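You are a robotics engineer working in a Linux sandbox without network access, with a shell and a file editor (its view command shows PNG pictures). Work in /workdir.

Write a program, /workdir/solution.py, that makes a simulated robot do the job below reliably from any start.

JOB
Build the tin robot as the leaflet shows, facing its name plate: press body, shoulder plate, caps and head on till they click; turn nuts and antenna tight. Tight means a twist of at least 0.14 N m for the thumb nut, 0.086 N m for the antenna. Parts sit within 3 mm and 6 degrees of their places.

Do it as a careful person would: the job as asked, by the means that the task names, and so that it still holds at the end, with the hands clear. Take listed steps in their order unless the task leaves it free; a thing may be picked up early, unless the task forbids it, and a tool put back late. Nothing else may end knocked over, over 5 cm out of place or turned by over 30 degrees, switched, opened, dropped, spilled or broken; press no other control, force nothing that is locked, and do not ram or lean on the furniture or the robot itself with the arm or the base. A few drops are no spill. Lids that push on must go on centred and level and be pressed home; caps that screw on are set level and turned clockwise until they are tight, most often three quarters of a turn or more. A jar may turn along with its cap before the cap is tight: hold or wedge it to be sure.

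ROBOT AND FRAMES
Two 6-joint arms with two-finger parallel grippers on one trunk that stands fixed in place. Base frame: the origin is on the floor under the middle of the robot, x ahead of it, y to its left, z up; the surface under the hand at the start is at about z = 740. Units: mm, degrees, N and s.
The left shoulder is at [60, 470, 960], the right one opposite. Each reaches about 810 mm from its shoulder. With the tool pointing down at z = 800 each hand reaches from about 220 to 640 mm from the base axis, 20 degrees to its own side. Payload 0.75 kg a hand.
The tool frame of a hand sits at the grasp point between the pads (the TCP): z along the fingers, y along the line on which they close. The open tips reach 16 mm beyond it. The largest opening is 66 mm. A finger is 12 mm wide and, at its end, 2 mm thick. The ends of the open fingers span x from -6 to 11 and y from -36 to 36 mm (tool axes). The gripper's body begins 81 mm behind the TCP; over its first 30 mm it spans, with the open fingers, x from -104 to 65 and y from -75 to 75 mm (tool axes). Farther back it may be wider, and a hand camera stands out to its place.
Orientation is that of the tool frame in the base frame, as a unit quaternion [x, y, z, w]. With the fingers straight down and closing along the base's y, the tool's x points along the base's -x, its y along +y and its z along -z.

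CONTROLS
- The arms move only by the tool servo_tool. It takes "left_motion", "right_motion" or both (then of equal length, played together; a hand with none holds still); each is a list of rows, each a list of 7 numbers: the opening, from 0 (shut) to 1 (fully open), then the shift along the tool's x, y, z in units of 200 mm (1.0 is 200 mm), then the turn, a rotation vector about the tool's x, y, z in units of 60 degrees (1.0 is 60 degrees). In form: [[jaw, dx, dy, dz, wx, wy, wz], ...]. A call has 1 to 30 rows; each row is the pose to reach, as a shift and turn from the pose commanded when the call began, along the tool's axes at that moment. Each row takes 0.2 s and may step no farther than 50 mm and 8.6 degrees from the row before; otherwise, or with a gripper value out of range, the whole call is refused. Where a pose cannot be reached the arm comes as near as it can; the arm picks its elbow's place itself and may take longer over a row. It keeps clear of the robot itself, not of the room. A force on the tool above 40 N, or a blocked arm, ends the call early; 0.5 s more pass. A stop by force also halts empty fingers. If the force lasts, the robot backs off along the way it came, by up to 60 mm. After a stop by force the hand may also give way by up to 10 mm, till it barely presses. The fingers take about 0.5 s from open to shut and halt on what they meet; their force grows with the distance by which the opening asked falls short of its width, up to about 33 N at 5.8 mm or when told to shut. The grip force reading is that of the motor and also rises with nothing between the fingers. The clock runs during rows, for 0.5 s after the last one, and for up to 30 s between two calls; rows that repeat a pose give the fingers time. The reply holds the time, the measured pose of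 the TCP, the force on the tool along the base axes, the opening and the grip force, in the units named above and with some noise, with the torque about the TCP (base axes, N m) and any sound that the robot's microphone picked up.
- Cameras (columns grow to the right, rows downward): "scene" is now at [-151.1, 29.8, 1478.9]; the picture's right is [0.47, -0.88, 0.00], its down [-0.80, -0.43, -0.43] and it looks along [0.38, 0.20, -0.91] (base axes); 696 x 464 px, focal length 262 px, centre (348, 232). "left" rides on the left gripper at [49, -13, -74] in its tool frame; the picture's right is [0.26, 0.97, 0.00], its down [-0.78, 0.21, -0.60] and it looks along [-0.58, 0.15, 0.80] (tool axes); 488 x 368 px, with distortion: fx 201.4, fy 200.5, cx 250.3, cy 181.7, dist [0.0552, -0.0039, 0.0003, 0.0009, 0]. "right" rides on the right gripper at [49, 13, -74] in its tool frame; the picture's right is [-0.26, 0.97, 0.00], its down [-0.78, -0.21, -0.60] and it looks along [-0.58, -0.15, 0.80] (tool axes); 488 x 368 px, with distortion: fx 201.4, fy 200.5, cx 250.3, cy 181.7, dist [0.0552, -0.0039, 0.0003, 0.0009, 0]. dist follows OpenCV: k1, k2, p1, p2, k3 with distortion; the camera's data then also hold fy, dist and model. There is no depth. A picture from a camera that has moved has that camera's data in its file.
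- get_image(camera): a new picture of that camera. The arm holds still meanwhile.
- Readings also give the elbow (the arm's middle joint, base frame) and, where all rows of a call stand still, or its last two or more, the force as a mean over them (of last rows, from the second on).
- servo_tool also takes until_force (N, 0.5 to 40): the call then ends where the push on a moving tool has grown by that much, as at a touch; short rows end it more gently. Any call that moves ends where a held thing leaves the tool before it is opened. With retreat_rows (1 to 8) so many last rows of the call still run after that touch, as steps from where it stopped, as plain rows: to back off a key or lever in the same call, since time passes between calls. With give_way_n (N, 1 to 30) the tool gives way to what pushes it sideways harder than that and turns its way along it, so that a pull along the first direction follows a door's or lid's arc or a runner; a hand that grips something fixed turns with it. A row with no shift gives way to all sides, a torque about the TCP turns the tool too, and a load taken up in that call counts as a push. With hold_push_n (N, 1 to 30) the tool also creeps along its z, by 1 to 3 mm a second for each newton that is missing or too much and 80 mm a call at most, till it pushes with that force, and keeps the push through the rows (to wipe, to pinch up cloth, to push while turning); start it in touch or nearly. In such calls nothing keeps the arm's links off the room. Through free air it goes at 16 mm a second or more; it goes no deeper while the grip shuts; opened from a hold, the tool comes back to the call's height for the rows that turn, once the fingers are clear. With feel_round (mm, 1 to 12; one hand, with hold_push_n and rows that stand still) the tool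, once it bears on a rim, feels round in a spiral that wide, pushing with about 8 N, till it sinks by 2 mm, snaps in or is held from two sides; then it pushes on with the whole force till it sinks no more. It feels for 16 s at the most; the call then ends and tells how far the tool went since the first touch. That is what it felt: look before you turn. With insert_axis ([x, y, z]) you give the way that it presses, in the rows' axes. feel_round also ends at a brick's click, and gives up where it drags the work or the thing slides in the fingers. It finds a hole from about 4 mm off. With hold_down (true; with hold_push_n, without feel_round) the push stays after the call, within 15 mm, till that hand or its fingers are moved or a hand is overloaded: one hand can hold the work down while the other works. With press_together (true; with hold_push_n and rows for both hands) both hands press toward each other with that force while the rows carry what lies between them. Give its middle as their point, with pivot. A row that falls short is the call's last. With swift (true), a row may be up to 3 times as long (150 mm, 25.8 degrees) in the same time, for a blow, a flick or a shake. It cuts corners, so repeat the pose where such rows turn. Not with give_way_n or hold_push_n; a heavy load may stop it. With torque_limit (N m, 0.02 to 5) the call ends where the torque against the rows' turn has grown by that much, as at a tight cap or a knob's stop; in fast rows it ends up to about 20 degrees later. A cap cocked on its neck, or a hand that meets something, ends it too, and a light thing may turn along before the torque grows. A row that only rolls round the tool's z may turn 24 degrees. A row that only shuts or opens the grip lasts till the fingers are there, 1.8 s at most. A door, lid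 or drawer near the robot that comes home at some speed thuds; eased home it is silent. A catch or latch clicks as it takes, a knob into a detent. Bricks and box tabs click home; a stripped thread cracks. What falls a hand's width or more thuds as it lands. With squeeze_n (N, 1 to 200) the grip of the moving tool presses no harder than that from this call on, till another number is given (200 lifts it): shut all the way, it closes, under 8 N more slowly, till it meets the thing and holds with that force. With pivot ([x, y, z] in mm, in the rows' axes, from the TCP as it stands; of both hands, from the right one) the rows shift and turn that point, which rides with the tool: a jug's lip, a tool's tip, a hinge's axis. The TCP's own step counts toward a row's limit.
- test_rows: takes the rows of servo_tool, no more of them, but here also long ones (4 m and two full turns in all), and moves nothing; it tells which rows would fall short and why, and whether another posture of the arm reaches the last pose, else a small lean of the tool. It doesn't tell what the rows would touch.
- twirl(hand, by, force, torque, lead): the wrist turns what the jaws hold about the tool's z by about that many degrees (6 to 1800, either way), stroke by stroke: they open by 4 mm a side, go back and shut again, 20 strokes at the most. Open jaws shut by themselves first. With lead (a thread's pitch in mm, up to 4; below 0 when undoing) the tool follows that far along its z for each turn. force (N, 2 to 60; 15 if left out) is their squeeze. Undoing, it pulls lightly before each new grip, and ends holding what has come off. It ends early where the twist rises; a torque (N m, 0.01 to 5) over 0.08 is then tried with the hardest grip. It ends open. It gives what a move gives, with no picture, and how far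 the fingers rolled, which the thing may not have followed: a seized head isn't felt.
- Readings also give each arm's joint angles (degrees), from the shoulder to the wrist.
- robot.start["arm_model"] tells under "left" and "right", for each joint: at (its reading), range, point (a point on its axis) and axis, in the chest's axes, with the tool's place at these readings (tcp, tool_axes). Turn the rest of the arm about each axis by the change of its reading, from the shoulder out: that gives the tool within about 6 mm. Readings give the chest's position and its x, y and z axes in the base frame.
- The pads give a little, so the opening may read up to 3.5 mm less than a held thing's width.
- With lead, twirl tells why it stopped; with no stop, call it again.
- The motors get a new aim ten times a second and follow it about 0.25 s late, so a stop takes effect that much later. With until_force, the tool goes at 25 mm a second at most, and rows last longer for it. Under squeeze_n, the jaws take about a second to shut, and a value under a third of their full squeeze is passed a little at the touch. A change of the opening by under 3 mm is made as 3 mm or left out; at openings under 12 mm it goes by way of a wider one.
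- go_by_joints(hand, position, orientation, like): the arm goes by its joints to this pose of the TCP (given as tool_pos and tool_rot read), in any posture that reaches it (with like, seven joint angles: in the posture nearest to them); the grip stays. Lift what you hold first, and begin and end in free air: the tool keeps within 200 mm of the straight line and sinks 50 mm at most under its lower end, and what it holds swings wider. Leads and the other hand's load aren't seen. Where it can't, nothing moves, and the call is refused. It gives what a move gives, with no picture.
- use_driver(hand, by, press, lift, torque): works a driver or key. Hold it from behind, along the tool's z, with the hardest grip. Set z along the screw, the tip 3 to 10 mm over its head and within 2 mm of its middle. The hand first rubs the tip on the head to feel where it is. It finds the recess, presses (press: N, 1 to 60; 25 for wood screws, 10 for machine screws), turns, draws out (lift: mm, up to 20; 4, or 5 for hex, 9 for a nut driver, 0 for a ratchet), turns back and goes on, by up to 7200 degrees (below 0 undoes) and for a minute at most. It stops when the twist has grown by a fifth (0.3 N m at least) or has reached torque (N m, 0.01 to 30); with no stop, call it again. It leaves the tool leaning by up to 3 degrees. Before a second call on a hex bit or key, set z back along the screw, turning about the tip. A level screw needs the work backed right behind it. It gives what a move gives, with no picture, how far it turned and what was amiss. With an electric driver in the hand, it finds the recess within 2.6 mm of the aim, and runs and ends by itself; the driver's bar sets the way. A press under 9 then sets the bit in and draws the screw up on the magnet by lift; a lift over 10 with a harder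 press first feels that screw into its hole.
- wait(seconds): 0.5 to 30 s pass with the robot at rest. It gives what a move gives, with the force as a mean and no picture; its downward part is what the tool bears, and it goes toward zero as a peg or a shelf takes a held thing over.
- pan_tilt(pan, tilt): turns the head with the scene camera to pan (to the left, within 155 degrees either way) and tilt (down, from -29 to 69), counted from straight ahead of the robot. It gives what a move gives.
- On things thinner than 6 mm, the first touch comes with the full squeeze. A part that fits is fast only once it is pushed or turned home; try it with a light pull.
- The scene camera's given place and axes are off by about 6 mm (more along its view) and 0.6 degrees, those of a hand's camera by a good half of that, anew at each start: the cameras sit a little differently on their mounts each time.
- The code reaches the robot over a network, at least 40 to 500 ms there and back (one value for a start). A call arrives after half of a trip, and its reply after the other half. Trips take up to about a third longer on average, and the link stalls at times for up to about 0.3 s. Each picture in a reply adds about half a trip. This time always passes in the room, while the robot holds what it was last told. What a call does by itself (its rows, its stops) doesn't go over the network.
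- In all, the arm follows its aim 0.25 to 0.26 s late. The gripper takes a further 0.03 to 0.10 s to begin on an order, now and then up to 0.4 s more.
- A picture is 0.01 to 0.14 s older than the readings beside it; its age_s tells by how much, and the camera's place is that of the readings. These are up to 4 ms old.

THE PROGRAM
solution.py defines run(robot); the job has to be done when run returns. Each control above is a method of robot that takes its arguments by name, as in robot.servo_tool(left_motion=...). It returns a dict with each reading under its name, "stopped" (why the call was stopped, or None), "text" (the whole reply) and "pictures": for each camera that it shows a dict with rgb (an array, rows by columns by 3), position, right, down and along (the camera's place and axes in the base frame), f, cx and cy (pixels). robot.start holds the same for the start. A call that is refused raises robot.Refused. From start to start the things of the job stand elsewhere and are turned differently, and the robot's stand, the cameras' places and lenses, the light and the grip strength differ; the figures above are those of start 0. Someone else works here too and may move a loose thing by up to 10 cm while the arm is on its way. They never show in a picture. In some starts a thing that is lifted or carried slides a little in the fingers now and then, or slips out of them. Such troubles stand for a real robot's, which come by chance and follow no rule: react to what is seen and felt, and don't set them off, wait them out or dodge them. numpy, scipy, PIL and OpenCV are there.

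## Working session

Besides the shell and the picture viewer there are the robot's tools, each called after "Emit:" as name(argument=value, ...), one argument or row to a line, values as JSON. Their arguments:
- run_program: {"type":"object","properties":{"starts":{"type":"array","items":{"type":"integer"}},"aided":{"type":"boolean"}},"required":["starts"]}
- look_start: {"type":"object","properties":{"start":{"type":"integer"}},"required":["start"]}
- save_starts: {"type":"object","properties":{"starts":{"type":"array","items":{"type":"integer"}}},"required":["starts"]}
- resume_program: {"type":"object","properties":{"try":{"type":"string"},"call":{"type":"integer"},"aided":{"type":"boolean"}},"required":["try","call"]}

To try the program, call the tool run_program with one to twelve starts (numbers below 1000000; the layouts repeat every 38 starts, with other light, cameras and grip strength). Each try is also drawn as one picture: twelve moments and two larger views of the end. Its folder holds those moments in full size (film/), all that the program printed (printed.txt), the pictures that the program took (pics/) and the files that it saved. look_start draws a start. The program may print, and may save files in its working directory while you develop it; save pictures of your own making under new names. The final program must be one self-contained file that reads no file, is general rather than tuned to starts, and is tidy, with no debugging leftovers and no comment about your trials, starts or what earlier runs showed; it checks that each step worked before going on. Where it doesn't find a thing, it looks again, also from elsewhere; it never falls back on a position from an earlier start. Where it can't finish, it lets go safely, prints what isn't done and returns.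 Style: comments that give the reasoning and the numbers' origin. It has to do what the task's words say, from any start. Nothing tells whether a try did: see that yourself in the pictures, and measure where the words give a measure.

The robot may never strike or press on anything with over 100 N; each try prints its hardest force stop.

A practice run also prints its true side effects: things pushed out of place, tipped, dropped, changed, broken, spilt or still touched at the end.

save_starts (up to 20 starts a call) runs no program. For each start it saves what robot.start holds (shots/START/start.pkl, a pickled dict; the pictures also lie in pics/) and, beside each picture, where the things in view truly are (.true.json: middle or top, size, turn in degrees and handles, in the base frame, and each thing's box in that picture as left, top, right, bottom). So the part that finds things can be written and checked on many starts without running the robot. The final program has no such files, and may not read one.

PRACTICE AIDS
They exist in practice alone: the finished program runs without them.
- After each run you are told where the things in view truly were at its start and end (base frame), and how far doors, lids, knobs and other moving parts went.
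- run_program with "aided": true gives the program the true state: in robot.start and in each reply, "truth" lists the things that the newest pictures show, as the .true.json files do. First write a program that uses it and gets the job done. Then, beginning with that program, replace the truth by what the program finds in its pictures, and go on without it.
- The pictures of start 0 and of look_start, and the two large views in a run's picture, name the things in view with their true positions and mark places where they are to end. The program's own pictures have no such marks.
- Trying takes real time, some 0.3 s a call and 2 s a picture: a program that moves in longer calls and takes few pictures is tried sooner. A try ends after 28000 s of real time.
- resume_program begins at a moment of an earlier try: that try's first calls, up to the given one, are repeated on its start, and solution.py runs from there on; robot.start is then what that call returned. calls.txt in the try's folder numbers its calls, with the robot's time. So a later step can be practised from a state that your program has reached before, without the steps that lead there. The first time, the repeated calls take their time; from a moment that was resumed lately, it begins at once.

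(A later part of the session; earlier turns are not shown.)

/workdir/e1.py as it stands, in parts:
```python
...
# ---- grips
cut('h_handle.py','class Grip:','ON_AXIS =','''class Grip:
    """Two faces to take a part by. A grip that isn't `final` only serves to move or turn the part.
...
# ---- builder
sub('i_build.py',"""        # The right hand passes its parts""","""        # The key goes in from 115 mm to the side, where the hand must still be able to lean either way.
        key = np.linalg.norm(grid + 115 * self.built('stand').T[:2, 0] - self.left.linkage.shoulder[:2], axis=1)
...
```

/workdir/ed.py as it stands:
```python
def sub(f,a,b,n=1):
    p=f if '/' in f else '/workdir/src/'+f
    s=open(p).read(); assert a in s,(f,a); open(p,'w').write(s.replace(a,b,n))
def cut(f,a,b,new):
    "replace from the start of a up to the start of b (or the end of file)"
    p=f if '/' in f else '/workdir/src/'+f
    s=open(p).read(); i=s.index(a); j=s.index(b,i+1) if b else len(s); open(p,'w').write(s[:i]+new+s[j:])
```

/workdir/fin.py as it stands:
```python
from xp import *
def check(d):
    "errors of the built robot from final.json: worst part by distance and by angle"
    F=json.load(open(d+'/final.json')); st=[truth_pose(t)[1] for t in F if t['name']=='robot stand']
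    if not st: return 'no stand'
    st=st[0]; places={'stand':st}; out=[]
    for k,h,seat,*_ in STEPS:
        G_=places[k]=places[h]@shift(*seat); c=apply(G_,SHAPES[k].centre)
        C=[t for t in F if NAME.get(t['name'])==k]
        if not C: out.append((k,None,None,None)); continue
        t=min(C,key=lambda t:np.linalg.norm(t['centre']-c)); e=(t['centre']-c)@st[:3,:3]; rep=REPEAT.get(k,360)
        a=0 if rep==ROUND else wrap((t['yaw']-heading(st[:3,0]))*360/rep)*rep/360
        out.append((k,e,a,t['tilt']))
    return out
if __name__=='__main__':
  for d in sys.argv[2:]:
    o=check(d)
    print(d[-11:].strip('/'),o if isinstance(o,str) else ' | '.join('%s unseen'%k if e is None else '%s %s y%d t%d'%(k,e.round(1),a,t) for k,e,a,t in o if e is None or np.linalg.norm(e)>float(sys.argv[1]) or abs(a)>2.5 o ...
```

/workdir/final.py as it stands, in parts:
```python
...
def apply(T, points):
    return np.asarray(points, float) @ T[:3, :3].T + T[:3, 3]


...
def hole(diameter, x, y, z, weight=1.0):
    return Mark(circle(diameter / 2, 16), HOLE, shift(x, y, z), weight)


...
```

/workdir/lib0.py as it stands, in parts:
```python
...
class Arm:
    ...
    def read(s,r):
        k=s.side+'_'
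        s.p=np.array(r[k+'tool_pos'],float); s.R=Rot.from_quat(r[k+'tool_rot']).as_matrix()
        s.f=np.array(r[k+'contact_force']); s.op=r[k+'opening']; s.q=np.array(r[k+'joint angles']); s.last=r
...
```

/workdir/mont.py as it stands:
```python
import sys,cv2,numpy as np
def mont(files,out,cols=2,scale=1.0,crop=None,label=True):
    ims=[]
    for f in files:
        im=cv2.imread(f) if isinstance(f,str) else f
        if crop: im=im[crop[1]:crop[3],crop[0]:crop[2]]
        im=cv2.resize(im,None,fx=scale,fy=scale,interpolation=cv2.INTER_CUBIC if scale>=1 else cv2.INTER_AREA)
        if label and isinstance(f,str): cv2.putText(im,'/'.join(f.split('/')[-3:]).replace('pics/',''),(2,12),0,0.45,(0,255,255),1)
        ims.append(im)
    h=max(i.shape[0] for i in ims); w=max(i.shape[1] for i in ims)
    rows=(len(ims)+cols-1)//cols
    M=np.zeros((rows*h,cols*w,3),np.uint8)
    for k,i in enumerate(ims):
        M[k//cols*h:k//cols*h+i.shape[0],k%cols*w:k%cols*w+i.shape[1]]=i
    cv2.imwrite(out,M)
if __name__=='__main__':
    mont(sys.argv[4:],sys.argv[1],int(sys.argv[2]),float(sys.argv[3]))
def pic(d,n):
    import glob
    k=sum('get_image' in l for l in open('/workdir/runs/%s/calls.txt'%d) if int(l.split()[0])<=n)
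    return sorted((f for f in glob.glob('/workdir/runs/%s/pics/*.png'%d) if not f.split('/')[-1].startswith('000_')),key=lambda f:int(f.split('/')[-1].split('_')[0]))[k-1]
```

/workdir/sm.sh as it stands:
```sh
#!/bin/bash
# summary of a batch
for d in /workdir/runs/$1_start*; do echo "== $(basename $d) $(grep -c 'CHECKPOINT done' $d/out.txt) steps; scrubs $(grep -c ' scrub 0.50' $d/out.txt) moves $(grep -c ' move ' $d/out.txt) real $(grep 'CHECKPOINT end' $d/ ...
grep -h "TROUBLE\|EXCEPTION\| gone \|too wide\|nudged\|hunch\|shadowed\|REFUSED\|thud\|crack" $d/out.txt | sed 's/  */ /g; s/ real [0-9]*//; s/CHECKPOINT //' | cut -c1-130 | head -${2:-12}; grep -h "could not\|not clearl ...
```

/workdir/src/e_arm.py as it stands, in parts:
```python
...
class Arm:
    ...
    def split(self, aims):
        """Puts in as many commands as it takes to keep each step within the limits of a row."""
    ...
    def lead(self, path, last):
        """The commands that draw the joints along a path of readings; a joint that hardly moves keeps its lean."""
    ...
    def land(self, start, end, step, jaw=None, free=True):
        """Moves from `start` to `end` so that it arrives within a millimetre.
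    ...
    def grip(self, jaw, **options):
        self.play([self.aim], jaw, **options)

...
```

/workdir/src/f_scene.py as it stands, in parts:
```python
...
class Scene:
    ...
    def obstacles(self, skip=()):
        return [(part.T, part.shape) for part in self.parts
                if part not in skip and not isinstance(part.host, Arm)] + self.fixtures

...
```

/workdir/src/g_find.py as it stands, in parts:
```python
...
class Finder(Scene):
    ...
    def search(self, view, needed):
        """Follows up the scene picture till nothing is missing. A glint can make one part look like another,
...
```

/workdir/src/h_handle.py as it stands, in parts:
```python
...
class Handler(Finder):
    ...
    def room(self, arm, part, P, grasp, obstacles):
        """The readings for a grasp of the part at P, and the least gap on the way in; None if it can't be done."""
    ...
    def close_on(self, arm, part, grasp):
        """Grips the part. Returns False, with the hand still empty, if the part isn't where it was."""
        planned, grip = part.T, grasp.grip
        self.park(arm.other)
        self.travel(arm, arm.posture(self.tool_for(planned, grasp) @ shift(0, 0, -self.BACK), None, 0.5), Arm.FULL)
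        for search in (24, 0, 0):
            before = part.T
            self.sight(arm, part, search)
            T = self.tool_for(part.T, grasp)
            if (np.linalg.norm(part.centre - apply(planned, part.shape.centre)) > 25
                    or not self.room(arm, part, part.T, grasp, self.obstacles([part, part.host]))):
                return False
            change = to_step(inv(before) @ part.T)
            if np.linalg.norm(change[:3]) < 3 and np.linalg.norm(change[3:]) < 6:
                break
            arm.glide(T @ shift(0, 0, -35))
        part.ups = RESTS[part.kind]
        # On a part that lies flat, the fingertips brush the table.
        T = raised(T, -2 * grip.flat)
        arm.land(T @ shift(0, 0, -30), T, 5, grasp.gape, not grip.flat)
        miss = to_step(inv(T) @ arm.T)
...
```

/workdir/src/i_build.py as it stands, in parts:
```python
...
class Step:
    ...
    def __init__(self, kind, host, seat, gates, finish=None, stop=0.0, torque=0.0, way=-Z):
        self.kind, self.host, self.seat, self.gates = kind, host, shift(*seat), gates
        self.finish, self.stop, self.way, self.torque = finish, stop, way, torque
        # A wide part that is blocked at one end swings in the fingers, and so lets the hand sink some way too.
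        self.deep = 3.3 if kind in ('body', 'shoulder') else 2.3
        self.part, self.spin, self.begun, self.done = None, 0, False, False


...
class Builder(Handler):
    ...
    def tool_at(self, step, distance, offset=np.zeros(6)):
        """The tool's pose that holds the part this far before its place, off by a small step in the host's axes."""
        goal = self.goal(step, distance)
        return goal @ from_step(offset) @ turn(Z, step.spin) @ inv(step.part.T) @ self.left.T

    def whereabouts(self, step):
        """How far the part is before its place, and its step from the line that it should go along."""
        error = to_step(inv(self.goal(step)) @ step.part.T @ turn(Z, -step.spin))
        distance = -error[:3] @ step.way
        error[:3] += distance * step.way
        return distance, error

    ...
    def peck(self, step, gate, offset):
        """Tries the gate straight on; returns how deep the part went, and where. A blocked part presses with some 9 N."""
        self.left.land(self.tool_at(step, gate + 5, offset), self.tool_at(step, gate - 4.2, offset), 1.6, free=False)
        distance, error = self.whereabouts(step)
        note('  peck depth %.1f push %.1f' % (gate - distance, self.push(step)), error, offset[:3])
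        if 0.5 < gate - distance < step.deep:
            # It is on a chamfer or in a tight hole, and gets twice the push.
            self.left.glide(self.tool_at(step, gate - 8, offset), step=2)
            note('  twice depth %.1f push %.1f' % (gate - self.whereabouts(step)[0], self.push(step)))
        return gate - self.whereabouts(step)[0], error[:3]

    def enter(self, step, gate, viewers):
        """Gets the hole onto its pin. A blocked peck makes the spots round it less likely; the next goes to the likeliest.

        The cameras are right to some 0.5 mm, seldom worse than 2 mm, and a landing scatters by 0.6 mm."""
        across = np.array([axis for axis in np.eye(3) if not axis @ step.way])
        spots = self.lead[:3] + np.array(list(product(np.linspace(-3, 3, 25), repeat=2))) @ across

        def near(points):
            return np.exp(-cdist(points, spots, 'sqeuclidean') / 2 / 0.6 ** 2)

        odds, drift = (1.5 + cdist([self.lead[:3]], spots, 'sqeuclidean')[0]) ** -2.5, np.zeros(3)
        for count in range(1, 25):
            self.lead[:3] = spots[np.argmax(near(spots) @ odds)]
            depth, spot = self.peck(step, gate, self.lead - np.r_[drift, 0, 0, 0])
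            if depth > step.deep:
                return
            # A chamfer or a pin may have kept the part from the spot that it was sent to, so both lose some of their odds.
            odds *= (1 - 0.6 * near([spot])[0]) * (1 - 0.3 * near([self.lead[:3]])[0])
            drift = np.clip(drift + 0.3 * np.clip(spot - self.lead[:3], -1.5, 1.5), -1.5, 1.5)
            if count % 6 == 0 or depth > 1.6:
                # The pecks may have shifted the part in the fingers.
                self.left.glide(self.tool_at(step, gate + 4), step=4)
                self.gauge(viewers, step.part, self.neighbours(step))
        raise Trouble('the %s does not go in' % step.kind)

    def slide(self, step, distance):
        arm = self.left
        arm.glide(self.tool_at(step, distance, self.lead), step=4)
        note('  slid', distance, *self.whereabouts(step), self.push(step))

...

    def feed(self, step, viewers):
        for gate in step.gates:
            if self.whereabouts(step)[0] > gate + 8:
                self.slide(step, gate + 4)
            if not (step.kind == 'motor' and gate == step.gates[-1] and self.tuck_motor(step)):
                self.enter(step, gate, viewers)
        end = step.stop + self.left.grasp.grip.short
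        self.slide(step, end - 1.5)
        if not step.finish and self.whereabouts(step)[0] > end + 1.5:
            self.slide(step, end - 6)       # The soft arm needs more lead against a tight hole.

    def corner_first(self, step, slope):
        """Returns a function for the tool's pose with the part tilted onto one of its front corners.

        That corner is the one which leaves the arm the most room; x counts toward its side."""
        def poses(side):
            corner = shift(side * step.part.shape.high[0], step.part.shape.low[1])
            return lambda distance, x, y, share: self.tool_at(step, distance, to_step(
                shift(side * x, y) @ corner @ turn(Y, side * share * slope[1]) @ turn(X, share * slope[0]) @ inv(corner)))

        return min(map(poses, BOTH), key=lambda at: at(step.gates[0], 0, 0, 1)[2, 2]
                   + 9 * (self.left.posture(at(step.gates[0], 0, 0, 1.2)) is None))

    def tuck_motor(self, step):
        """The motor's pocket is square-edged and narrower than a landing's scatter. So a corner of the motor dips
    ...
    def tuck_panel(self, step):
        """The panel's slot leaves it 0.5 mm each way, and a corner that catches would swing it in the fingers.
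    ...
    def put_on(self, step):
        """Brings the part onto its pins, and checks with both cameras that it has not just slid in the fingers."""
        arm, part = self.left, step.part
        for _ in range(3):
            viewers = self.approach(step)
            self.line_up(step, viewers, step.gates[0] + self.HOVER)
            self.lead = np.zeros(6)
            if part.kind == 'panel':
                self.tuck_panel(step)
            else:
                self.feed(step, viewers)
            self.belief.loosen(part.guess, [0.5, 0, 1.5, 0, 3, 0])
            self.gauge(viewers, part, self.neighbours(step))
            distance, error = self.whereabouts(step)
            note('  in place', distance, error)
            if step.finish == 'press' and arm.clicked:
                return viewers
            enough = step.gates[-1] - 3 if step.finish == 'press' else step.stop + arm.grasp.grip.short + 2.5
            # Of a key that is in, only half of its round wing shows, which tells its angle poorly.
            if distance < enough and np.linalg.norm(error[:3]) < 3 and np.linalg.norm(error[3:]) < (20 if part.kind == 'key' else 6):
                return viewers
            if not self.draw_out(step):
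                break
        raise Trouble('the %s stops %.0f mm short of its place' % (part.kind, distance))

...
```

```bash
cd /workdir && cat > t4.py <<'E'
import glob,re,numpy as np
R=[];N=[]
vec=lambda s:np.array(s.split(),float)
for f in sorted(glob.glob('runs/06[3-9]*/out.txt')):
    L=open(f).read().split('\n'); last=None; kind=None; cnt=0
    for l in L:
        m=re.search(r'CHECKPOINT held (\w+)',l)
        if m: kind=m.group(1); cnt=0
        m=re.search(r'lined up ([\d.-]+) \[(.*?)\]',l)
        if m: last=vec(m.group(2))[:3]
        m=re.search(r'peck depth ([\d.-]+) push ([\d.-]+) \[(.*?)\] \[(.*?)\]',l)
        if m:
            cnt+=1
            if last is not None: R.append((kind,float(m.group(1)),last,vec(m.group(3))[:3]-vec(m.group(4))))
            last=None
        if 'CHECKPOINT done' in l: N.append((kind,cnt))
for name,sel in (('blocked',lambda d:d<1.5),('free',lambda d:d>2.5)):
    a=np.array([r[2][:2] for r in R if sel(r[1]) and r[0]!='key']).ravel(); b=np.array([r[3][:2] for r in R if sel(r[1]) and r[0]!='key']).ravel()
    print(name,len(a)//2,'rms lined %.2f peck %.2f slope %.2f resid %.2f'%(a.std(),b.std(),a@b/(a@a),(b-a*(a@b)/(a@a)).std()))
for k in dict(N): print(k,[c for kk,c in N if kk==k])
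E
python t4.py
```

```text
blocked 50 rms lined 0.92 peck 1.14 slope 0.19 resid 1.13
free 105 rms lined 0.83 peck 0.51 slope -0.04 resid 0.50
foot [3, 6, 4, 3, 4, 5, 3, 3, 4, 5, 3, 3, 3, 3, 3, 4, 5, 3, 3, 4]
leg [9, 2, 2, 2, 2, 2, 2, 2, 3, 5, 2, 2, 3, 2, 2, 2, 2, 2, 2, 2]
hip [2, 2, 2, 2, 3, 2, 2, 2, 2, 4]
nut [2, 1, 1, 1, 1, 1, 1, 1, 2, 1, 1, 1, 1, 1, 1, 1, 2, 2, 1]
body [1, 1, 1, 1, 1, 1, 1, 1, 1]
motor [1, 1, 1, 1, 1, 1, 1, 3, 1]
key [2, 2, 2, 28, 2, 2, 2, 2, 3]
panel [0, 0, 0, 0, 0, 0, 0, 0]
shoulder [1, 7, 1, 2, 1, 1, 1, 1]
arm [20, 6, 2, 8, 2, 2, 2, 2, 5, 5, 2, 10, 3, 3, 7]
cap [3, 1, 1, 3, 1, 3, 1, 5, 2, 2, 1, 1, 1, 1]
ring [8, 2, 4, 3, 3, 2, 2]
head [2, 1, 2, 1, 1, 1, 1]
crown [7, 1, 3, 16, 1, 2, 1]
antenna [3, 1, 2, 1, 1, 1, 1]
```

```bash
cd /workdir && python - <<'E'
from ed import *
sub('h_handle.py','''            if (np.linalg.norm(part.centre - apply(planned, part.shape.centre)) > 25
                    or not self.room(arm, part, part.T, grasp, self.obstacles([part, part.host]))):
                return False
''','''            if np.linalg.norm(part.centre - apply(planned, part.shape.centre)) > 25:
                part.misses -= 1        # Someone has moved it, which is not the grasp's fault.
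                return False
            if not self.room(arm, part, part.T, grasp, self.obstacles([part, part.host])):
                return False
''')
sub('h_handle.py',"part.misses -= 1        # Someone","part.misses = 0         # Someone")
sub('i_build.py','''        self.left.land(self.tool_at(step, gate + 5, offset), self.tool_at(step, gate - 4.2, offset), 1.6, free=False)
''','''        # Winding the joints back draws the part out by another 3 mm, and it has to stay within the gate before.
        start = min([gate + 5] + [before - 5.5 for before in step.gates if before > gate])
        self.left.land(self.tool_at(step, start, offset), self.tool_at(step, gate - 4.2, offset), 1.6, free=False)
''')
sub('i_build.py','''        The cameras are right to some 0.5 mm, seldom worse than 2 mm, and a landing scatters by 0.6 mm."""''',
'''        The cameras are right to some 0.5 mm, seldom worse than 2 mm, and a landing scatters by 0.6 mm.
        Returns False if something stops the part well before the gate."""''')
sub('i_build.py','''            if depth > step.deep:
                return
''','''            if not -4 < depth < step.deep:
                self.lead[:3] -= drift
                return depth > 0
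''')
cut('i_build.py','''    def feed(self, step, viewers):''','''    def corner_first(''','''    def feed(self, step, viewers):
        end, self.lead = step.stop + self.left.grasp.grip.short, np.zeros(6)
        if step.kind == 'panel':
            self.tuck_panel(step)
        else:
            for gate in step.gates:
                if self.whereabouts(step)[0] > gate + 8:
                    self.slide(step, gate + 4)
                tucked = step.kind == 'motor' and gate == step.gates[-1] and self.tuck_motor(step)
                if not tucked and not self.enter(step, gate, viewers):
                    return
            self.slide(step, end - 1.5)
        if not step.finish and end + 1.5 < self.whereabouts(step)[0] < step.gates[-1] - 4:
            self.slide(step, end - 6)       # The soft arm needs more lead against a tight hole.

''')
sub('i_build.py','''            self.lead = np.zeros(6)
            if part.kind == 'panel':
                self.tuck_panel(step)
            else:
                self.feed(step, viewers)
''','''            self.feed(step, viewers)
''')
sub('i_build.py','''            enough = step.gates[-1] - 3 if step.finish == 'press' else step.stop + arm.grasp.grip.short + 2.5
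            # Of a key that is in, only half of its round wing shows, which tells its angle poorly.
            if distance < enough and np.linalg.norm(error[:3]) < 3 and np.linalg.norm(error[3:]) < (20 if part.kind == 'key' else 6):
''','''            # Of a key that is in, only half of its round wing shows, which tells its angle poorly.
            if (distance < step.enough + arm.grasp.grip.short and np.linalg.norm(error[:3]) < 3
                    and np.linalg.norm(error[3:]) < (20 if part.kind == 'key' else 6)):
''')
sub('i_build.py','''        self.part, self.spin, self.begun''','''        # How far in a part has to be to be pressed or let go; the panel slides down the rest of its slot by itself.
        self.enough = gates[-1] - 3 if finish == 'press' else gates[-1] - 7 if kind == 'panel' else stop + 2.5
        self.part, self.spin, self.begun''')
E
sed -n '/def enter/,/def slide/p' src/i_build.py; python -c "import dev"
```

```text
    def enter(self, step, gate, viewers):
        """Gets the hole onto its pin. A blocked peck makes the spots round it less likely; the next goes to the likeliest.

        The cameras are right to some 0.5 mm, seldom worse than 2 mm, and a landing scatters by 0.6 mm.
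        Returns False if something stops the part well before the gate."""
        across = np.array([axis for axis in np.eye(3) if not axis @ step.way])
        spots = self.lead[:3] + np.array(list(product(np.linspace(-3, 3, 25), repeat=2))) @ across

        def near(points):
            return np.exp(-cdist(points, spots, 'sqeuclidean') / 2 / 0.6 ** 2)

        odds, drift = (1.5 + cdist([self.lead[:3]], spots, 'sqeuclidean')[0]) ** -2.5, np.zeros(3)
        for count in range(1, 25):
            self.lead[:3] = spots[np.argmax(near(spots) @ odds)]
            depth, spot = self.peck(step, gate, self.lead - np.r_[drift, 0, 0, 0])
            if not -4 < depth < step.deep:
                self.lead[:3] -= drift
                return depth > 0
            # A chamfer or a pin may have kept the part from the spot that it was sent to, so both lose some of their odds.
            odds *= (1 - 0.6 * near([spot])[0]) * (1 - 0.3 * near([self.lead[:3]])[0])
            drift = np.clip(drift + 0.3 * np.clip(spot - self.lead[:3], -1.5, 1.5), -1.5, 1.5)
            if count % 6 == 0 or depth > 1.6:
                # The pecks may have shifted the part in the fingers.
                self.left.glide(self.tool_at(step, gate + 4), step=4)
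                self.gauge(viewers, step.part, self.neighbours(step))
        raise Trouble('the %s does not go in' % step.kind)

    def slide(self, step, distance):
```

Emit:
run_program(
  starts=[62,39,51,53,59,72,38,43],
  aided=true,
)

```text
start 62: the program ran to its end; ended at 1721 s after 1006 calls; force stops 0; side effects: none; picture: runs/067_start62/film.png
truly, at the start (base frame, mm): robot stand middle [437.0, -43.0, 790.0], turned -85.0 degrees; robot foot middle [268.0, 236.0, 748.0], turned -90.0 degrees; robot leg middle [332.0, -172.0, 763.0], turned 94.0 degrees; robot foot middle [526.0, 82.0, 748.0], turned 139.0 degrees; robot leg middle [546.0, 304.0, 763.0], turned -180.0 degrees; hip plate middle [381.0, 483.0, 745.0], turned -68.0 degrees; spring motor middle [346.0, 180.0, 757.0], turned -159.0 degrees; chest panel middle [453.0, 261.0, 761.0], turned -74.0 degrees; winding key middle [473.0, 190.0, 763.0], turned -74.0 degrees; robot arm middle [350.0, -523.0, 748.0], turned 48.0 degrees; robot arm middle [478.0, -464.0, 748.0], turned -21.0 degrees; neck ring middle [555.0, -346.0, 745.0], turned 11.0 degrees; crown disc middle [281.0, 108.0, 745.0], turned -150.0 degrees; thumb nut middle [420.0, 112.0, 747.0], turned -142.0 degrees; robot body middle [345.0, 315.0, 768.0], turned 17.0 degrees; shoulder plate middle [402.0, -239.0, 758.0], turned -9.0 degrees
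truly, at the end (base frame, mm): robot stand middle [350.0, 168.0, 790.0], turned -54.0 degrees; robot foot middle [332.0, 182.0, 764.0], turned -54.0 degrees; robot foot middle [359.0, 147.0, 764.0], turned -54.0 degrees; chest panel middle [338.0, 159.0, 869.0], turned -54.0 degrees; robot arm middle [357.0, 110.0, 909.0], turned -54.0 degrees; robot arm middle [298.0, 194.0, 909.0], turned -55.0 degrees; crown disc middle [355.0, 171.0, 955.0], turned 174.0 degrees; robot body middle [355.0, 172.0, 859.0], turned -54.0 degrees; shoulder plate middle [355.0, 172.0, 907.0], turned 126.0 degrees; shoulder cap middle [325.0, 213.0, 925.0], turned 4.0 degrees; shoulder cap middle [385.0, 130.0, 925.0], turned 134.0 degrees; robot head middle [355.0, 172.0, 940.0], turned -53.0 degrees; antenna middle [354.0, 172.0, 983.0], turned -27.0 degrees; slotted parts holder middle [461.0, 224.0, 753.0], turned -74.0 degrees
Trouble: the stand is not where it was.
The robot is built.

start 39: the program ran to its end; ended at 1754 s after 972 calls; force stops 0; side effects: none; picture: runs/067_start39/film.png
truly, at the start (base frame, mm): robot stand middle [489.0, 116.0, 790.0], turned -177.0 degrees; robot foot middle [393.0, 305.0, 748.0], turned -141.0 degrees; robot leg middle [586.0, 477.0, 763.0], turned -105.0 degrees; robot foot middle [474.0, 220.0, 748.0], turned 0.0 degrees; robot leg middle [605.0, 87.0, 763.0], turned 138.0 degrees; hip plate middle [367.0, 602.0, 745.0], turned 95.0 degrees; spring motor middle [568.0, 559.0, 757.0], turned -65.0 degrees; chest panel middle [642.0, 342.0, 761.0], turned -81.0 degrees; winding key middle [654.0, 269.0, 763.0], turned -81.0 degrees; robot arm middle [515.0, -204.0, 748.0], turned 7.0 degrees; robot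 arm middle [432.0, -275.0, 748.0], turned -129.0 degrees; neck ring middle [302.0, 112.0, 745.0], turned -15.0 degrees; crown disc middle [695.0, -225.0, 745.0], turned -131.0 degrees; thumb nut middle [359.0, 518.0, 747.0], turned 39.0 degrees; thumb nut middle [635.0, 161.0, 747.0], turned 78.0 degrees; robot body middle [392.0, 399.0, 768.0], turned 173.0 degrees
truly, at the end (base frame, mm): robot stand middle [423.0, 171.0, 790.0], turned 140.0 degrees; robot foot middle [444.0, 161.0, 764.0], turned 140.0 degrees; robot leg middle [436.0, 153.0, 795.0], turned 165.0 degrees; robot foot middle [410.0, 190.0, 764.0], turned 140.0 degrees; robot leg middle [403.0, 181.0, 795.0], turned -1.0 degrees; hip plate middle [420.0, 167.0, 823.0], turned -40.0 degrees; winding key middle [388.0, 187.0, 869.0], turned 142.0 degrees; robot arm middle [480.0, 159.0, 909.0], turned 140.0 degrees; robot arm middle [402.0, 226.0, 909.0], turned 141.0 degrees; neck ring middle [419.0, 166.0, 906.0], turned -71.0 degrees; crown disc middle [420.0, 167.0, 955.0], turned -137.0 degrees; robot body middle [420.0, 167.0, 859.0], turned 140.0 degrees; shoulder plate middle [420.0, 167.0, 907.0], turned -40.0 degrees; shoulder cap middle [458.0, 134.0, 925.0], turned -154.0 degrees; shoulder cap middle [381.0, 200.0, 925.0], turned 8.0 degrees; robot head middle [420.0, 167.0, 940.0], turned 141.0 degrees
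Trouble: the leg is not where it was.
The robot is built.

start 51: the program ran to its end; ended at 2156 s after 1079 calls; force stops 0; side effects: none; picture: runs/067_start51/film.png
truly, at the start (base frame, mm): robot stand middle [455.0, -45.0, 790.0], turned 91.0 degrees; robot foot middle [330.0, 108.0, 748.0], turned -13.0 degrees; robot leg middle [616.0, 7.0, 763.0], turned 118.0 degrees; robot foot middle [457.0, 298.0, 748.0], turned -106.0 degrees; robot leg middle [450.0, 91.0, 763.0], turned 52.0 degrees; hip plate middle [346.0, 263.0, 745.0], turned 138.0 degrees; spring motor middle [442.0, 398.0, 757.0], turned -124.0 degrees; chest panel middle [554.0, 291.0, 761.0], turned -81.0 degrees; winding key middle [565.0, 218.0, 763.0], turned -81.0 degrees; robot arm middle [451.0, -481.0, 748.0], turned -44.0 degrees; robot arm middle [464.0, -243.0, 748.0], turned 19.0 degrees; neck ring middle [397.0, -282.0, 745.0], turned -180.0 degrees; crown disc middle [688.0, -158.0, 745.0], turned -32.0 degrees; thumb nut middle [369.0, -59.0, 747.0], turned 150.0 degrees; robot body middle [574.0, 430.0, 768.0], turned -29.0 degrees; shoulder plate middle [344.0, -185.0, 758.0], turned 0.0 degrees
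truly, at the end (base frame, mm): robot stand middle [352.0, 216.0, 790.0], turned 86.0 degrees; robot foot middle [356.0, 193.0, 764.0], turned 86.0 degrees; robot foot middle [360.0, 237.0, 764.0], turned 85.0 degrees; robot leg middle [344.0, 194.0, 795.0], turned 18.0 degrees; hip plate middle [347.0, 216.0, 823.0], turned 86.0 degrees; robot arm middle [384.0, 264.0, 909.0], turned 86.0 degrees; robot arm middle [376.0, 162.0, 909.0], turned 86.0 degrees; neck ring middle [346.0, 216.0, 906.0], turned -75.0 degrees; crown disc middle [346.0, 215.0, 955.0], turned 24.0 degrees; robot body middle [347.0, 216.0, 859.0], turned 86.0 degrees; shoulder plate middle [347.0, 216.0, 907.0], turned 86.0 degrees; shoulder cap middle [343.0, 165.0, 925.0], turned 171.0 degrees; shoulder cap middle [350.0, 267.0, 925.0], turned -167.0 degrees; robot head middle [347.0, 216.0, 940.0], turned 88.0 degrees; antenna middle [346.0, 215.0, 983.0], turned -54.0 degrees; slotted parts holder middle [562.0, 246.0, 753.0], turned -82.0 degrees
Trouble: the fingers met something on the way to the head.
The robot is built.

start 53: the program ran to its end; ended at 1901 s after 1139 calls; force stops 0; side effects: none; picture: runs/067_start53/film.png
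truly, at the start (base frame, mm): robot stand middle [537.0, 31.0, 790.0], turned 10.0 degrees; robot foot middle [383.0, 148.0, 748.0], turned -103.0 degrees; robot leg middle [620.0, 189.0, 763.0], turned 90.0 degrees; robot foot middle [405.0, 450.0, 748.0], turned 166.0 degrees; robot leg middle [603.0, 257.0, 763.0], turned -163.0 degrees; hip plate middle [399.0, 347.0, 745.0], turned 51.0 degrees; spring motor middle [404.0, 228.0, 757.0], turned 111.0 degrees; chest panel middle [527.0, 228.0, 761.0], turned -88.0 degrees; winding key middle [530.0, 154.0, 763.0], turned -88.0 degrees; robot arm middle [627.0, -286.0, 748.0], turned 88.0 degrees; robot arm middle [472.0, -366.0, 748.0], turned -22.0 degrees; neck ring middle [540.0, -76.0, 745.0], turned -113.0 degrees; crown disc middle [313.0, -349.0, 745.0], turned 18.0 degrees; thumb nut middle [673.0, -135.0, 747.0], turned 35.0 degrees; thumb nut middle [460.0, 480.0, 747.0], turned -78.0 degrees; robot body middle [384.0, -8.0, 768.0], turned 166.0 degrees
truly, at the end (base frame, mm): robot stand middle [357.0, 215.0, 790.0], turned 86.0 degrees; robot foot middle [364.0, 236.0, 764.0], turned 87.0 degrees; robot leg middle [352.0, 237.0, 795.0], turned 2.0 degrees; robot foot middle [361.0, 192.0, 764.0], turned 87.0 degrees; robot leg middle [349.0, 193.0, 795.0], turned 107.0 degrees; hip plate middle [351.0, 215.0, 823.0], turned -94.0 degrees; robot arm middle [388.0, 263.0, 909.0], turned 86.0 degrees; robot arm middle [381.0, 162.0, 909.0], turned 87.0 degrees; neck ring middle [351.0, 214.0, 906.0], turned -109.0 degrees; crown disc middle [351.0, 215.0, 955.0], turned 22.0 degrees; robot body middle [351.0, 215.0, 859.0], turned 86.0 degrees; shoulder plate middle [351.0, 215.0, 907.0],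 turned 86.0 degrees; shoulder cap middle [354.0, 266.0, 925.0], turned -99.0 degrees; shoulder cap middle [348.0, 164.0, 925.0], turned -170.0 degrees; robot head middle [351.0, 215.0, 940.0], turned 88.0 degrees; antenna middle [350.0, 215.0, 983.0], turned -50.0 degrees
Trouble: the stand is not where it was.
Trouble: the left arm was stopped: stopped in row 20 (left hand): the held thing left the tool; the commanded pose is now the measured one.
The robot is built.

start 59: the program ran to its end; ended at 2105 s after 1060 calls; force stops 1, the hardest at 42 N; side effects: none; picture: runs/067_start59/film.png
truly, at the start (base frame, mm): robot stand middle [514.0, 200.0, 790.0], turned -90.0 degrees; robot foot middle [566.0, 84.0, 748.0], turned -6.0 degrees; robot leg middle [317.0, 620.0, 763.0], turned -53.0 degrees; robot foot middle [408.0, 166.0, 748.0], turned 34.0 degrees; robot leg middle [304.0, 259.0, 763.0], turned 33.0 degrees; hip plate middle [491.0, 389.0, 745.0], turned -102.0 degrees; spring motor middle [399.0, 357.0, 757.0], turned 102.0 degrees; chest panel middle [644.0, 391.0, 761.0], turned -94.0 degrees; winding key middle [639.0, 317.0, 763.0], turned -94.0 degrees; robot arm middle [481.0, -275.0, 748.0], turned -167.0 degrees; robot arm middle [633.0, -14.0, 748.0], turned 168.0 degrees; neck ring middle [651.0, 85.0, 745.0], turned -113.0 degrees; crown disc middle [398.0, -202.0, 745.0], turned 121.0 degrees; thumb nut middle [362.0, 279.0, 747.0], turned -97.0 degrees; robot body middle [501.0, 640.0, 768.0], turned -41.0 degrees; shoulder plate middle [338.0, 50.0, 758.0], turned -88.0 degrees
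truly, at the end (base frame, mm): robot stand middle [421.0, 187.0, 790.0], turned -91.0 degrees; robot foot middle [415.0, 165.0, 764.0], turned -91.0 degrees; robot leg middle [427.0, 209.0, 795.0], turned -6.0 degrees; robot foot middle [416.0, 209.0, 764.0], turned -91.0 degrees; robot leg middle [427.0, 165.0, 795.0], turned 8.0 degrees; hip plate middle [427.0, 187.0, 823.0], turned 90.0 degrees; spring motor middle [430.0, 187.0, 869.0], turned -91.0 degrees; chest panel middle [643.0, 391.0, 761.0], turned -94.0 degrees; winding key middle [554.0, 275.0, 753.0], turned 160.0 degrees; robot arm middle [481.0, -275.0, 748.0], turned -167.0 degrees; robot arm middle [633.0, -14.0, 748.0], turned 168.0 degrees; neck ring middle [576.0, 403.0, 745.0], turned -174.0 degrees; crown disc middle [398.0, -202.0, 745.0], turned 121.0 degrees; robot body middle [427.0, 187.0, 859.0], turned -91.0 degrees; shoulder plate middle [338.0, 50.0, 758.0], turned -88.0 degrees; shoulder cap middle [486.0, 82.0, 747.0], turned 60.0 degrees
Trouble: the left arm was stopped: stopped in row 16 (right hand): the force on the tool passed its limit at 42 N (the readings are from after the stop) (hand on the other arm); the commanded pose is now the measured one.
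Trouble: the stand is not where it was.
Trouble: go_by_joints was refused: it found no way there; nothing moved.
Trouble: the key was not seen again after it was set down.
Trouble: the key was not found.
Trouble: the key was not found.
Trouble: the key was not found.
Trouble: the key was not found.
Trouble: the key was not found.
Giving up, as it failed 9 times over. Not done: key, panel, shoulder, arm, arm, cap, cap, ring, head, crown, antenna.

start 72: the program ran to its end; ended at 2253 s after 1003 calls; force stops 0; side effects: none; picture: runs/067_start72/film.png
truly, at the start (base frame, mm): robot stand middle [512.0, 15.0, 790.0], turned 106.0 degrees; robot foot middle [294.0, -22.0, 748.0], turned -124.0 degrees; robot leg middle [395.0, 56.0, 763.0], turned 69.0 degrees; robot foot middle [423.0, 431.0, 748.0], turned 78.0 degrees; robot leg middle [586.0, 148.0, 763.0], turned 146.0 degrees; hip plate middle [322.0, 186.0, 745.0], turned 15.0 degrees; spring motor middle [369.0, 362.0, 757.0], turned -103.0 degrees; chest panel middle [605.0, 318.0, 761.0], turned -85.0 degrees; winding key middle [611.0, 244.0, 763.0], turned -85.0 degrees; robot arm middle [439.0, -165.0, 748.0], turned -90.0 degrees; robot arm middle [292.0, -237.0, 748.0], turned 19.0 degrees; neck ring middle [536.0, -229.0, 745.0], turned 143.0 degrees; crown disc middle [255.0, -339.0, 745.0], turned 60.0 degrees; thumb nut middle [372.0, 263.0, 747.0], turned -170.0 degrees; thumb nut middle [325.0, 261.0, 747.0], turned -122.0 degrees; robot body middle [468.0, 188.0, 768.0], turned -77.0 degrees
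truly, at the end (base frame, mm): robot stand middle [440.0, 138.0, 790.0], turned 97.0 degrees; robot foot middle [444.0, 160.0, 764.0], turned 98.0 degrees; robot leg middle [437.0, 115.0, 795.0], turned -28.0 degrees; robot foot middle [449.0, 117.0, 764.0], turned 97.0 degrees; robot leg middle [432.0, 159.0, 795.0], turned 79.0 degrees; hip plate middle [435.0, 138.0, 823.0], turned -83.0 degrees; winding key middle [467.0, 261.0, 742.0], turned 118.0 degrees; robot arm middle [475.0, 91.0, 909.0], turned 97.0 degrees; robot arm middle [462.0, 193.0, 909.0], turned 97.0 degrees; crown disc middle [435.0, 138.0, 955.0], turned 72.0 degrees; robot body middle [435.0, 138.0, 859.0], turned 97.0 degrees; shoulder plate middle [435.0, 138.0, 907.0], turned 97.0 degrees; shoulder cap middle [441.0, 87.0, 925.0], turned 128.0 degrees; shoulder cap middle [428.0, 188.0, 925.0], turned -61.0 degrees; robot head middle [435.0, 138.0, 940.0], turned 98.0 degrees; antenna middle [435.0, 139.0, 983.0], turned -8.0 degrees
Trouble: the nut is not where it was.
The robot is built.

start 38: the program ran to its end; ended at 1845 s after 1002 calls; force stops 0; side effects: none; picture: runs/067_start38/film.png
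truly, at the start (base frame, mm): robot stand middle [496.0, 127.0, 790.0], turned 49.0 degrees; robot foot middle [300.0, 320.0, 748.0], turned -51.0 degrees; robot leg middle [343.0, 3.0, 763.0], turned -14.0 degrees; robot foot middle [555.0, 260.0, 748.0], turned -166.0 degrees; robot leg middle [470.0, 261.0, 763.0], turned 135.0 degrees; hip plate middle [373.0, 565.0, 745.0], turned 111.0 degrees; spring motor middle [377.0, 466.0, 757.0], turned 111.0 degrees; chest panel middle [578.0, 450.0, 761.0], turned -87.0 degrees; winding key middle [582.0, 376.0, 763.0], turned -87.0 degrees; robot arm middle [412.0, -134.0, 748.0], turned 71.0 degrees; robot arm middle [283.0, -153.0, 748.0], turned 163.0 degrees; neck ring middle [313.0, -52.0, 745.0], turned -49.0 degrees; crown disc middle [562.0, -118.0, 745.0], turned 82.0 degrees; thumb nut middle [575.0, 559.0, 747.0], turned -66.0 degrees; thumb nut middle [534.0, 606.0, 747.0], turned 100.0 degrees; robot body middle [456.0, 381.0, 768.0], turned 177.0 degrees
truly, at the end (base frame, mm): robot stand middle [389.0, 207.0, 790.0], turned -10.0 degrees; robot foot middle [366.0, 205.0, 764.0], turned -10.0 degrees; robot foot middle [410.0, 197.0, 764.0], turned -10.0 degrees; robot leg middle [369.0, 216.0, 795.0], turned 177.0 degrees; hip plate middle [391.0, 212.0, 823.0], turned 170.0 degrees; chest panel middle [387.0, 191.0, 869.0], turned -10.0 degrees; robot arm middle [435.0, 171.0, 909.0], turned -11.0 degrees; robot arm middle [334.0, 188.0, 909.0], turned -10.0 degrees; crown disc middle [391.0, 212.0, 955.0], turned 97.0 degrees; robot body middle [391.0, 212.0, 859.0], turned -10.0 degrees; shoulder plate middle [391.0, 212.0, 907.0], turned 170.0 degrees; shoulder cap middle [441.0, 203.0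, 925.0], turned -174.0 degrees; shoulder cap middle [340.0, 221.0, 925.0], turned 140.0 degrees; robot head middle [390.0, 213.0, 940.0], turned -9.0 degrees; antenna middle [390.0, 213.0, 983.0], turned -38.0 degrees; slotted parts holder middle [578.0, 410.0, 753.0], turned -86.0 degrees
Trouble: the stand is not where it was.
Trouble: the body could not be brought to hand.
The robot is built.

start 43: the program ran to its end; ended at 4171 s after 1507 calls; force stops 0; side effects: none; picture: runs/067_start43/film.png
truly, at the start (base frame, mm): robot stand middle [554.0, -3.0, 790.0], turned -87.0 degrees; robot foot middle [449.0, 143.0, 748.0], turned 31.0 degrees; robot leg middle [277.0, 373.0, 763.0], turned -76.0 degrees; robot foot middle [281.0, 33.0, 748.0], turned -23.0 degrees; robot leg middle [399.0, 252.0, 763.0], turned 23.0 degrees; hip plate middle [561.0, 499.0, 745.0], turned 175.0 degrees; spring motor middle [324.0, 527.0, 757.0], turned -101.0 degrees; chest panel middle [534.0, 355.0, 761.0], turned -57.0 degrees; winding key middle [574.0, 293.0, 763.0], turned -57.0 degrees; robot arm middle [478.0, -164.0, 748.0], turned 76.0 degrees; robot arm middle [537.0, -374.0, 748.0], turned 86.0 degrees; neck ring middle [301.0, 146.0, 745.0], turned -54.0 degrees; crown disc middle [459.0, -34.0, 745.0], turned 108.0 degrees; thumb nut middle [326.0, 251.0, 747.0], turned -15.0 degrees; thumb nut middle [454.0, 254.0, 747.0], turned 131.0 degrees; robot body middle [397.0, 374.0, 768.0], turned -154.0 degrees
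truly, at the end (base frame, mm): robot stand middle [431.0, 189.0, 790.0], turned -57.0 degrees; robot foot middle [414.0, 204.0, 764.0], turned -56.0 degrees; robot leg middle [424.0, 210.0, 795.0], turned -136.0 degrees; robot foot middle [438.0, 167.0, 764.0], turned -57.0 degrees; robot leg middle [448.0, 173.0, 795.0], turned -33.0 degrees; hip plate middle [436.0, 192.0, 823.0], turned 124.0 degrees; spring motor middle [324.0, 527.0, 757.0], turned -101.0 degrees; chest panel middle [534.0, 355.0, 761.0], turned -57.0 degrees; winding key middle [574.0, 293.0, 763.0], turned -57.0 degrees; robot arm middle [478.0, -164.0, 748.0], turned 76.0 degrees; robot arm middle [537.0, -374.0, 748.0], turned 86.0 degrees; neck ring middle [301.0, 146.0, 745.0], turned -54.0 degrees; crown disc middle [302.0, -47.0, 745.0], turned 125.0 degrees; thumb nut middle [423.0, 210.0, 836.0], turned -46.0 degrees; thumb nut middle [448.0, 173.0, 836.0], turned -165.0 degrees; robot body middle [397.0, 374.0, 768.0], turned -154.0 degrees
Trouble: the foot is not where it was.
Trouble: the left arm was stopped: stopped in row 4 (left hand): the held thing left the tool; the commanded pose is now the measured one.
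Trouble: the foot is not seen in the fingers.
Trouble: the right arm was stopped: stopped in row 1 (left hand): the held thing left the tool; the commanded pose is now the measured one.
Trouble: the foot can not go on as it is held.
Trouble: the nut does not get tight.
Trouble: the nut does not get tight.
Trouble: the nut does not get tight.
Trouble: the nut does not get tight.
Trouble: the nut does not get tight.
Trouble: the nut does not get tight.
Trouble: the nut does not get tight.
Trouble: the nut does not get tight.
Trouble: the nut does not get tight.
Giving up, as it failed 9 times over. Not done: nut, body, motor, key, panel, shoulder, arm, arm, cap, cap, ring, head, crown, antenna.
```

```bash
cd /workdir; ./sm.sh 067 2>&1 | cut -c1-260; f() { echo "=== $1"; awk -v b=$2 -v c=$3 '$1>=b && $1<=c' runs/067_start$1/out.txt | grep -v ' blob \|stops so far' | cut -c1-${4:-170} | uniq -w 22; }; grep -n 'key' runs/067_start72/out.txt | grep -v blob | awk -F: '{print $2}' | awk '$1>440' | sed -E 's/ +fit ([lr]+) .*(key [0-9.]+\/[0-9]+).*/ \1 \2/' | cut -c1-110 | uniq -w 4 | tr '\n' ';'
```

```text
== 067_start38 20 steps; scrubs 0 moves 38 real 2834
120 TROUBLE the stand is not where it was
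505 TROUBLE the body could not be brought to hand
984 nudged head 0.82 [-0.21 -0.11 0. -0.38 0.35 -4.52] [-0.2 0.9 7.2]
Trouble: the body could not be brought to hand.
067_start38 leg [-43.3  -0.6   0.3] y0 t0 | nut unseen | nut unseen | motor unseen | key [-0.1 -0.2 -0.8] y-1 t3 | arm [ 1.1 -2.   1. ] y0 t1
== 067_start39 20 steps; scrubs 0 moves 35 real 2830
187 TROUBLE the leg is not where it was
519 nudged key -0.52 [ 0. 0.48 -2.44 0.06 0.52 0.18] [-4.6 4.5 -0.7]
953 nudged head 0.49 [-0.01 0.04 0. -0.34 0.32 -4.44] [-6.6 5.2 -1. ]
067_start39 nut unseen | nut unseen | motor unseen | key [ 0.1  0.4 -0.8] y2 t3 | panel unseen | arm [-0.6 -2.3  1. ] y1 t1 | antenna unseen
== 067_start43 6 steps; scrubs 0 moves 15 real 6133
76 TROUBLE the foot is not where it was
117 TROUBLE the left arm was stopped: stopped in row 4 (left hand): the held thing left the tool; the commanded pose is now the me
221 TROUBLE the foot is not seen in the fingers
222 TROUBLE the right arm was stopped: stopped in row 1 (left hand): the held thing left the tool; the commanded pose is now the m
240 TROUBLE the foot can not go on as it is held
550 TROUBLE the nut does not get tight
668 TROUBLE the nut does not get tight
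786 TROUBLE the nut does not get tight
904 TROUBLE the nut does not get tight
1022 TROUBLE the nut does not get tight
1140 TROUBLE the nut does not get tight
1258 TROUBLE the nut does not get tight
Giving up, as it failed 9 times over. Not done: nut, body, motor, key, panel, shoulder, arm, arm, ca
067_start43 nut [ 0.7 -0.5  0.3] y0 t180 | body [-173.8   66.2  -90.5] y-97 t90 | motor [-341.8   84.6 -111.6] y-44 t0 | key [ -46.3  166.8 -106.8] y0 t0 | panel [ -83.1  192.4 -109.1] y0 t0 | shoulder unseen | arm [ 373.6 -126.5 -160. ] y132 t0 | arm [ 269.6 
== 067_start51 20 steps; scrubs 0 moves 39 real 3229
243 gone body [573.55 422.68 767.91]
905 TROUBLE the fingers met something on the way to the head
1061 nudged head 0.74 [ 0.18 0.42 0. -0.06 -0.64 -4.88] [-0.6 -0.3 7.3]
067_start51 leg [-44.5   0.4   0.3] y0 t0 | nut unseen | nut unseen | motor unseen | key unseen | panel unseen | arm [-1.9 -2.3  1. ] y0 t1
== 067_start53 20 steps; scrubs 0 moves 38 real 3039
159 TROUBLE the stand is not where it was
185 TROUBLE the left arm was stopped: stopped in row 20 (left hand): the held thing left the tool; the commanded pose is now the m
188 gone stand [415.46 8.94 791.27]
1120 nudged head 0.64 [ 0.22 0.31 0. 0.26 0.48 -4.68] [-1.7 1.8 5.9]
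067_start53 nut unseen | nut unseen | motor unseen | key unseen | panel unseen | arm [-2.  -1.3  1. ] y0 t1
== 067_start59 9 steps; scrubs 0 moves 16 real 2875
87 shadowed ring [654.4 89.68 745.39]
535 TROUBLE the left arm was stopped: stopped in row 16 (right hand): the force on the tool passed its limit at 42 N (the readings
541 TROUBLE the stand is not where it was
553 REFUSED go_by_joints it found no way there; nothing moved
553 TROUBLE go_by_joints was refused: it found no way there; nothing moved
576 TROUBLE the key was not seen again after it was set down
670 TROUBLE the key was not found
766 TROUBLE the key was not found
859 TROUBLE the key was not found
955 TROUBLE the key was not found
1049 TROUBLE the key was not found
Giving up, as it failed 9 times over. Not done: key, panel, shoulder, arm, arm, cap, cap, ring, head
067_start59 nut unseen | nut unseen | key [-127.3  121.6 -116.8] y-109 t19 | panel [-207.8  234.1 -109.1] y-3 t0 | shoulder [ 138.4  -86.6 -148. ] y2 t0 | arm [ 249.3  241.8 -160. ] y-101 t0 | arm [ 145.3  241.8 -160. ] y-101 t0 | cap [ 155.8   60.8 -176.7] y0
== 067_start62 20 steps; scrubs 0 moves 37 real 2655
117 TROUBLE the stand is not where it was
567 nudged key -0.56 [ 0. 1.11 -1.72 0.01 0.23 -0.44] [ 6.6 -6.1 -3. ]
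988 nudged head 0.57 [-0.12 -0.19 0. 1.53 -1.32 -3.55] [-5.2 4.8 2.7]
067_start62 leg unseen | leg unseen | hip unseen | nut unseen | nut unseen | motor unseen | key [-0.8  1.  -0.8] y0 t3 | arm [-1.  -2.1  1. ] y0 t1
== 067_start72 20 steps; scrubs 0 moves 34 real 3343
261 nudged hip 1.79 [-0.3 0.56 0. 0.09 0.02 -0.03] [-0.5 0.1 8.5]
267 nudged hip 2.36 [-0.02 0.55 0. 0.11 0.08 0.03] [-0.1 1.9 8.9]
273 nudged hip 2.21 [ 0.09 0.13 0. -0.08 0. -0.03] [ 0.7 0.3 10.1]
280 TROUBLE the nut is not where it was
536 nudged key -0.99 [ 0. -0.48 -2.37 0.29 0.44 -0.96] [-5. 4.9 -1.5]
584 >> servo_tool heard: thud
987 nudged head 1.16 [ 0.43 0.25 0. 1.44 0.82 -3.43] [ 7.2 -5.9 0.4]
067_start72 nut unseen | nut unseen | motor unseen | key [  81.8  -51.6 -127.8] y21 t90 | panel unseen | arm [ 1.1 -2.7  1. ] y0 t1 | arm [-0.1 -2.2  1. ] y0 t1 | antenna [ 1.6 -1.2  1.3] y0 t1
497 move key left [2. 0. 4.] 0 -10 0 [613.35 245.4  763.49] False;500 l key 0.79/92;504 l key 0.72/126;507 r key 0.74/76;509 l key 0.64/122;513 lr key 0.65/193;520 lr key 0.60/146;524 lr key 0.53/60;528 lr key 0.75/62;533 l key 0.63/34;536   nudged key -0.99 [ 0.   -0.48 -2.37  0.29  0.44 -0.96] [-5.   4.9 -1.5];539 l key 0.69/34;551 l key 0.34/3;555 lr key 0.78/10;561 lr key 0.79/11;565 lr key 0.23/22;591 l key 0.00/0;595 lr key 0.00/0;598 lr key 0.00/0;603 lr key 0.00/0;607 lr key 0.00/0;615 lr key 0.00/0;681 l key 0.05/9;685 lr key 0.02/7;690 lr key 0.28/6;694 lr key 0.05/6;763 l key 0.05/12;767 lr key 0.04/27;771 lr key 0.04/30;778 lr key 0.03/22;803 l key 0.00/0;807 lr key 0.00/0;814 lr key 0.00/0;818 lr key 0.00/0;857 l key 0.00/0;861 lr key 0.00/0;866 lr key 0.00/0;874 lr key 0.00/0;984 l key 0.00/0;990 l key 0.00/0;992 l key 0.22/3;
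```

```bash
cd /workdir && f() { echo "=== $1"; awk -v b=$2 -v c=$3 '$1>=b && $1<=c' runs/067_start$1/out.txt | grep -v ' blob \|stops so far' | cut -c1-${4:-170} | uniq -w 22; }; f 72 552 592; python - <<'E'
from mont import *
import os
fs=['runs/067_start72/ov_%s.jpg'%k for k in ('0561l','0561r','0565l','0565r')]
mont([f for f in fs if os.path.exists(f)],'v/a.png',2,0.75)
E
```

```text
=== 72
555     fit lr panel 0.79/109 body 0.77/233 stand 0.69/85 leg 0.58/13 leg 0.53/10 hip 0.80/87 nut 0.00/0 nut 0.00/0 motor 0.74/50 key 0.78/10 jump 2.6
555   in hand [-1.1  -0.38  0.86 -0.66 -0.08 -0.23] 2.80
555   lined up 48.48 [ 0.35  0.32  0.    0.27 -0.43 -0.07] [0.25 0.23 0.34 0.43 0.41 0.38]
556   tuck 43.91 [  3.46   1.66   0.    -0.14 -12.02  -0.25] [ 1.8 -1.4  1.4]
557   tuck 32.95 [  3.99  -0.74   0.     0.34 -12.03  -0.05] [ 2.5 -3.9  1.6]
558   tuck 23.67 [-0.13 -0.89  0.   -0.2   0.31  0.06] [ 5.7 -6.6  0.8]
559   slid 13.00 16.86 [-0.02 -1.1   0.   -0.24  0.38 -0.09] 6.31
561     fit lr panel 0.80/47 body 0.78/222 stand 0.62/90 leg 0.56/10 leg 0.46/8 hip 0.78/87 nut 0.00/0 nut 0.00/0 motor 0.71/47 key 0.79/11 jump 2.0
561   in hand [-0.82 -0.38  0.97 -0.8  -0.4  -0.26] 2.80
561   in place 17.46 [ 0.04 -0.66  0.   -0.2   0.06 -0.41]
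565     fit lr panel 0.69/39 body 0.78/241 stand 0.70/78 leg 0.40/10 leg 0.49/8 hip 0.77/85 nut 0.00/0 nut 0.00/0 motor 0.72/62 key 0.23/22 jump 1.9
565 placed panel 0.69 -0.27 [-0.12  0.17  0.   -0.06  0.   -0.  ]
566 CHECKPOINT done panel real 1924
566    truth [[1.0, -16.2, 111.4, 0.0, 0.0, 0.0]]
567 move shoulder right [ 0.  0. 29.] 180 0 0 [ 609.06 -390.23  757.71] [305.  15. 740.]
571     fit r shoulder 0.73/270 jump 1.1
572   grasp miss [ 1.43  1.72 -0.24 -0.19  0.13 -0.33] [1.  0.  2.1] [ 0.04 -0.03  0.05  0.07 -0.01 -0.08]
575     fit r shoulder 0.64/213 jump 1.4
575   in hand [-1.9   0.    0.72  0.65 -0.29 -0.39] 11.00
577     fit r shoulder 0.64/217 jump 2.3
577   in hand [-1.29 -0.23  1.27 -0.02  0.13 -0.21] 11.00
578   set down miss [-0.24  0.59  0.53  0.08 -0.03 -0.27] [ 0.5 -0.1  5.2]
580 move shoulder left [ 0.  0. 29.] 0 0 0 [304.65  15.49 757.7 ] False
584   >> servo_tool heard: thud
585     fit l shoulder 0.72/268 jump 0.5
586   grasp miss [-0.3  -1.85  0.94 -0.13  0.04  0.06] [ 0.3 -0.9  1.8] [ 0.14  0.02 -0.02  0.14 -0.11  0.07]
589     fit l shoulder 0.60/218 jump 1.1
589   in hand [ 0.29 -0.1   1.82 -0.76  0.39  0.11] 11.00
589 CHECKPOINT held shoulder real 1975
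591     fit l shoulder 0.62/217 body 0.00/0 stand 0.00/0 hip 0.00/0 motor 0.00/0 key 0.00/0 panel 0.00/0 jump 1.2
591   in hand [ 0.18 -0.12  1.14 -0.76  0.38 -0.08] 11.00
```

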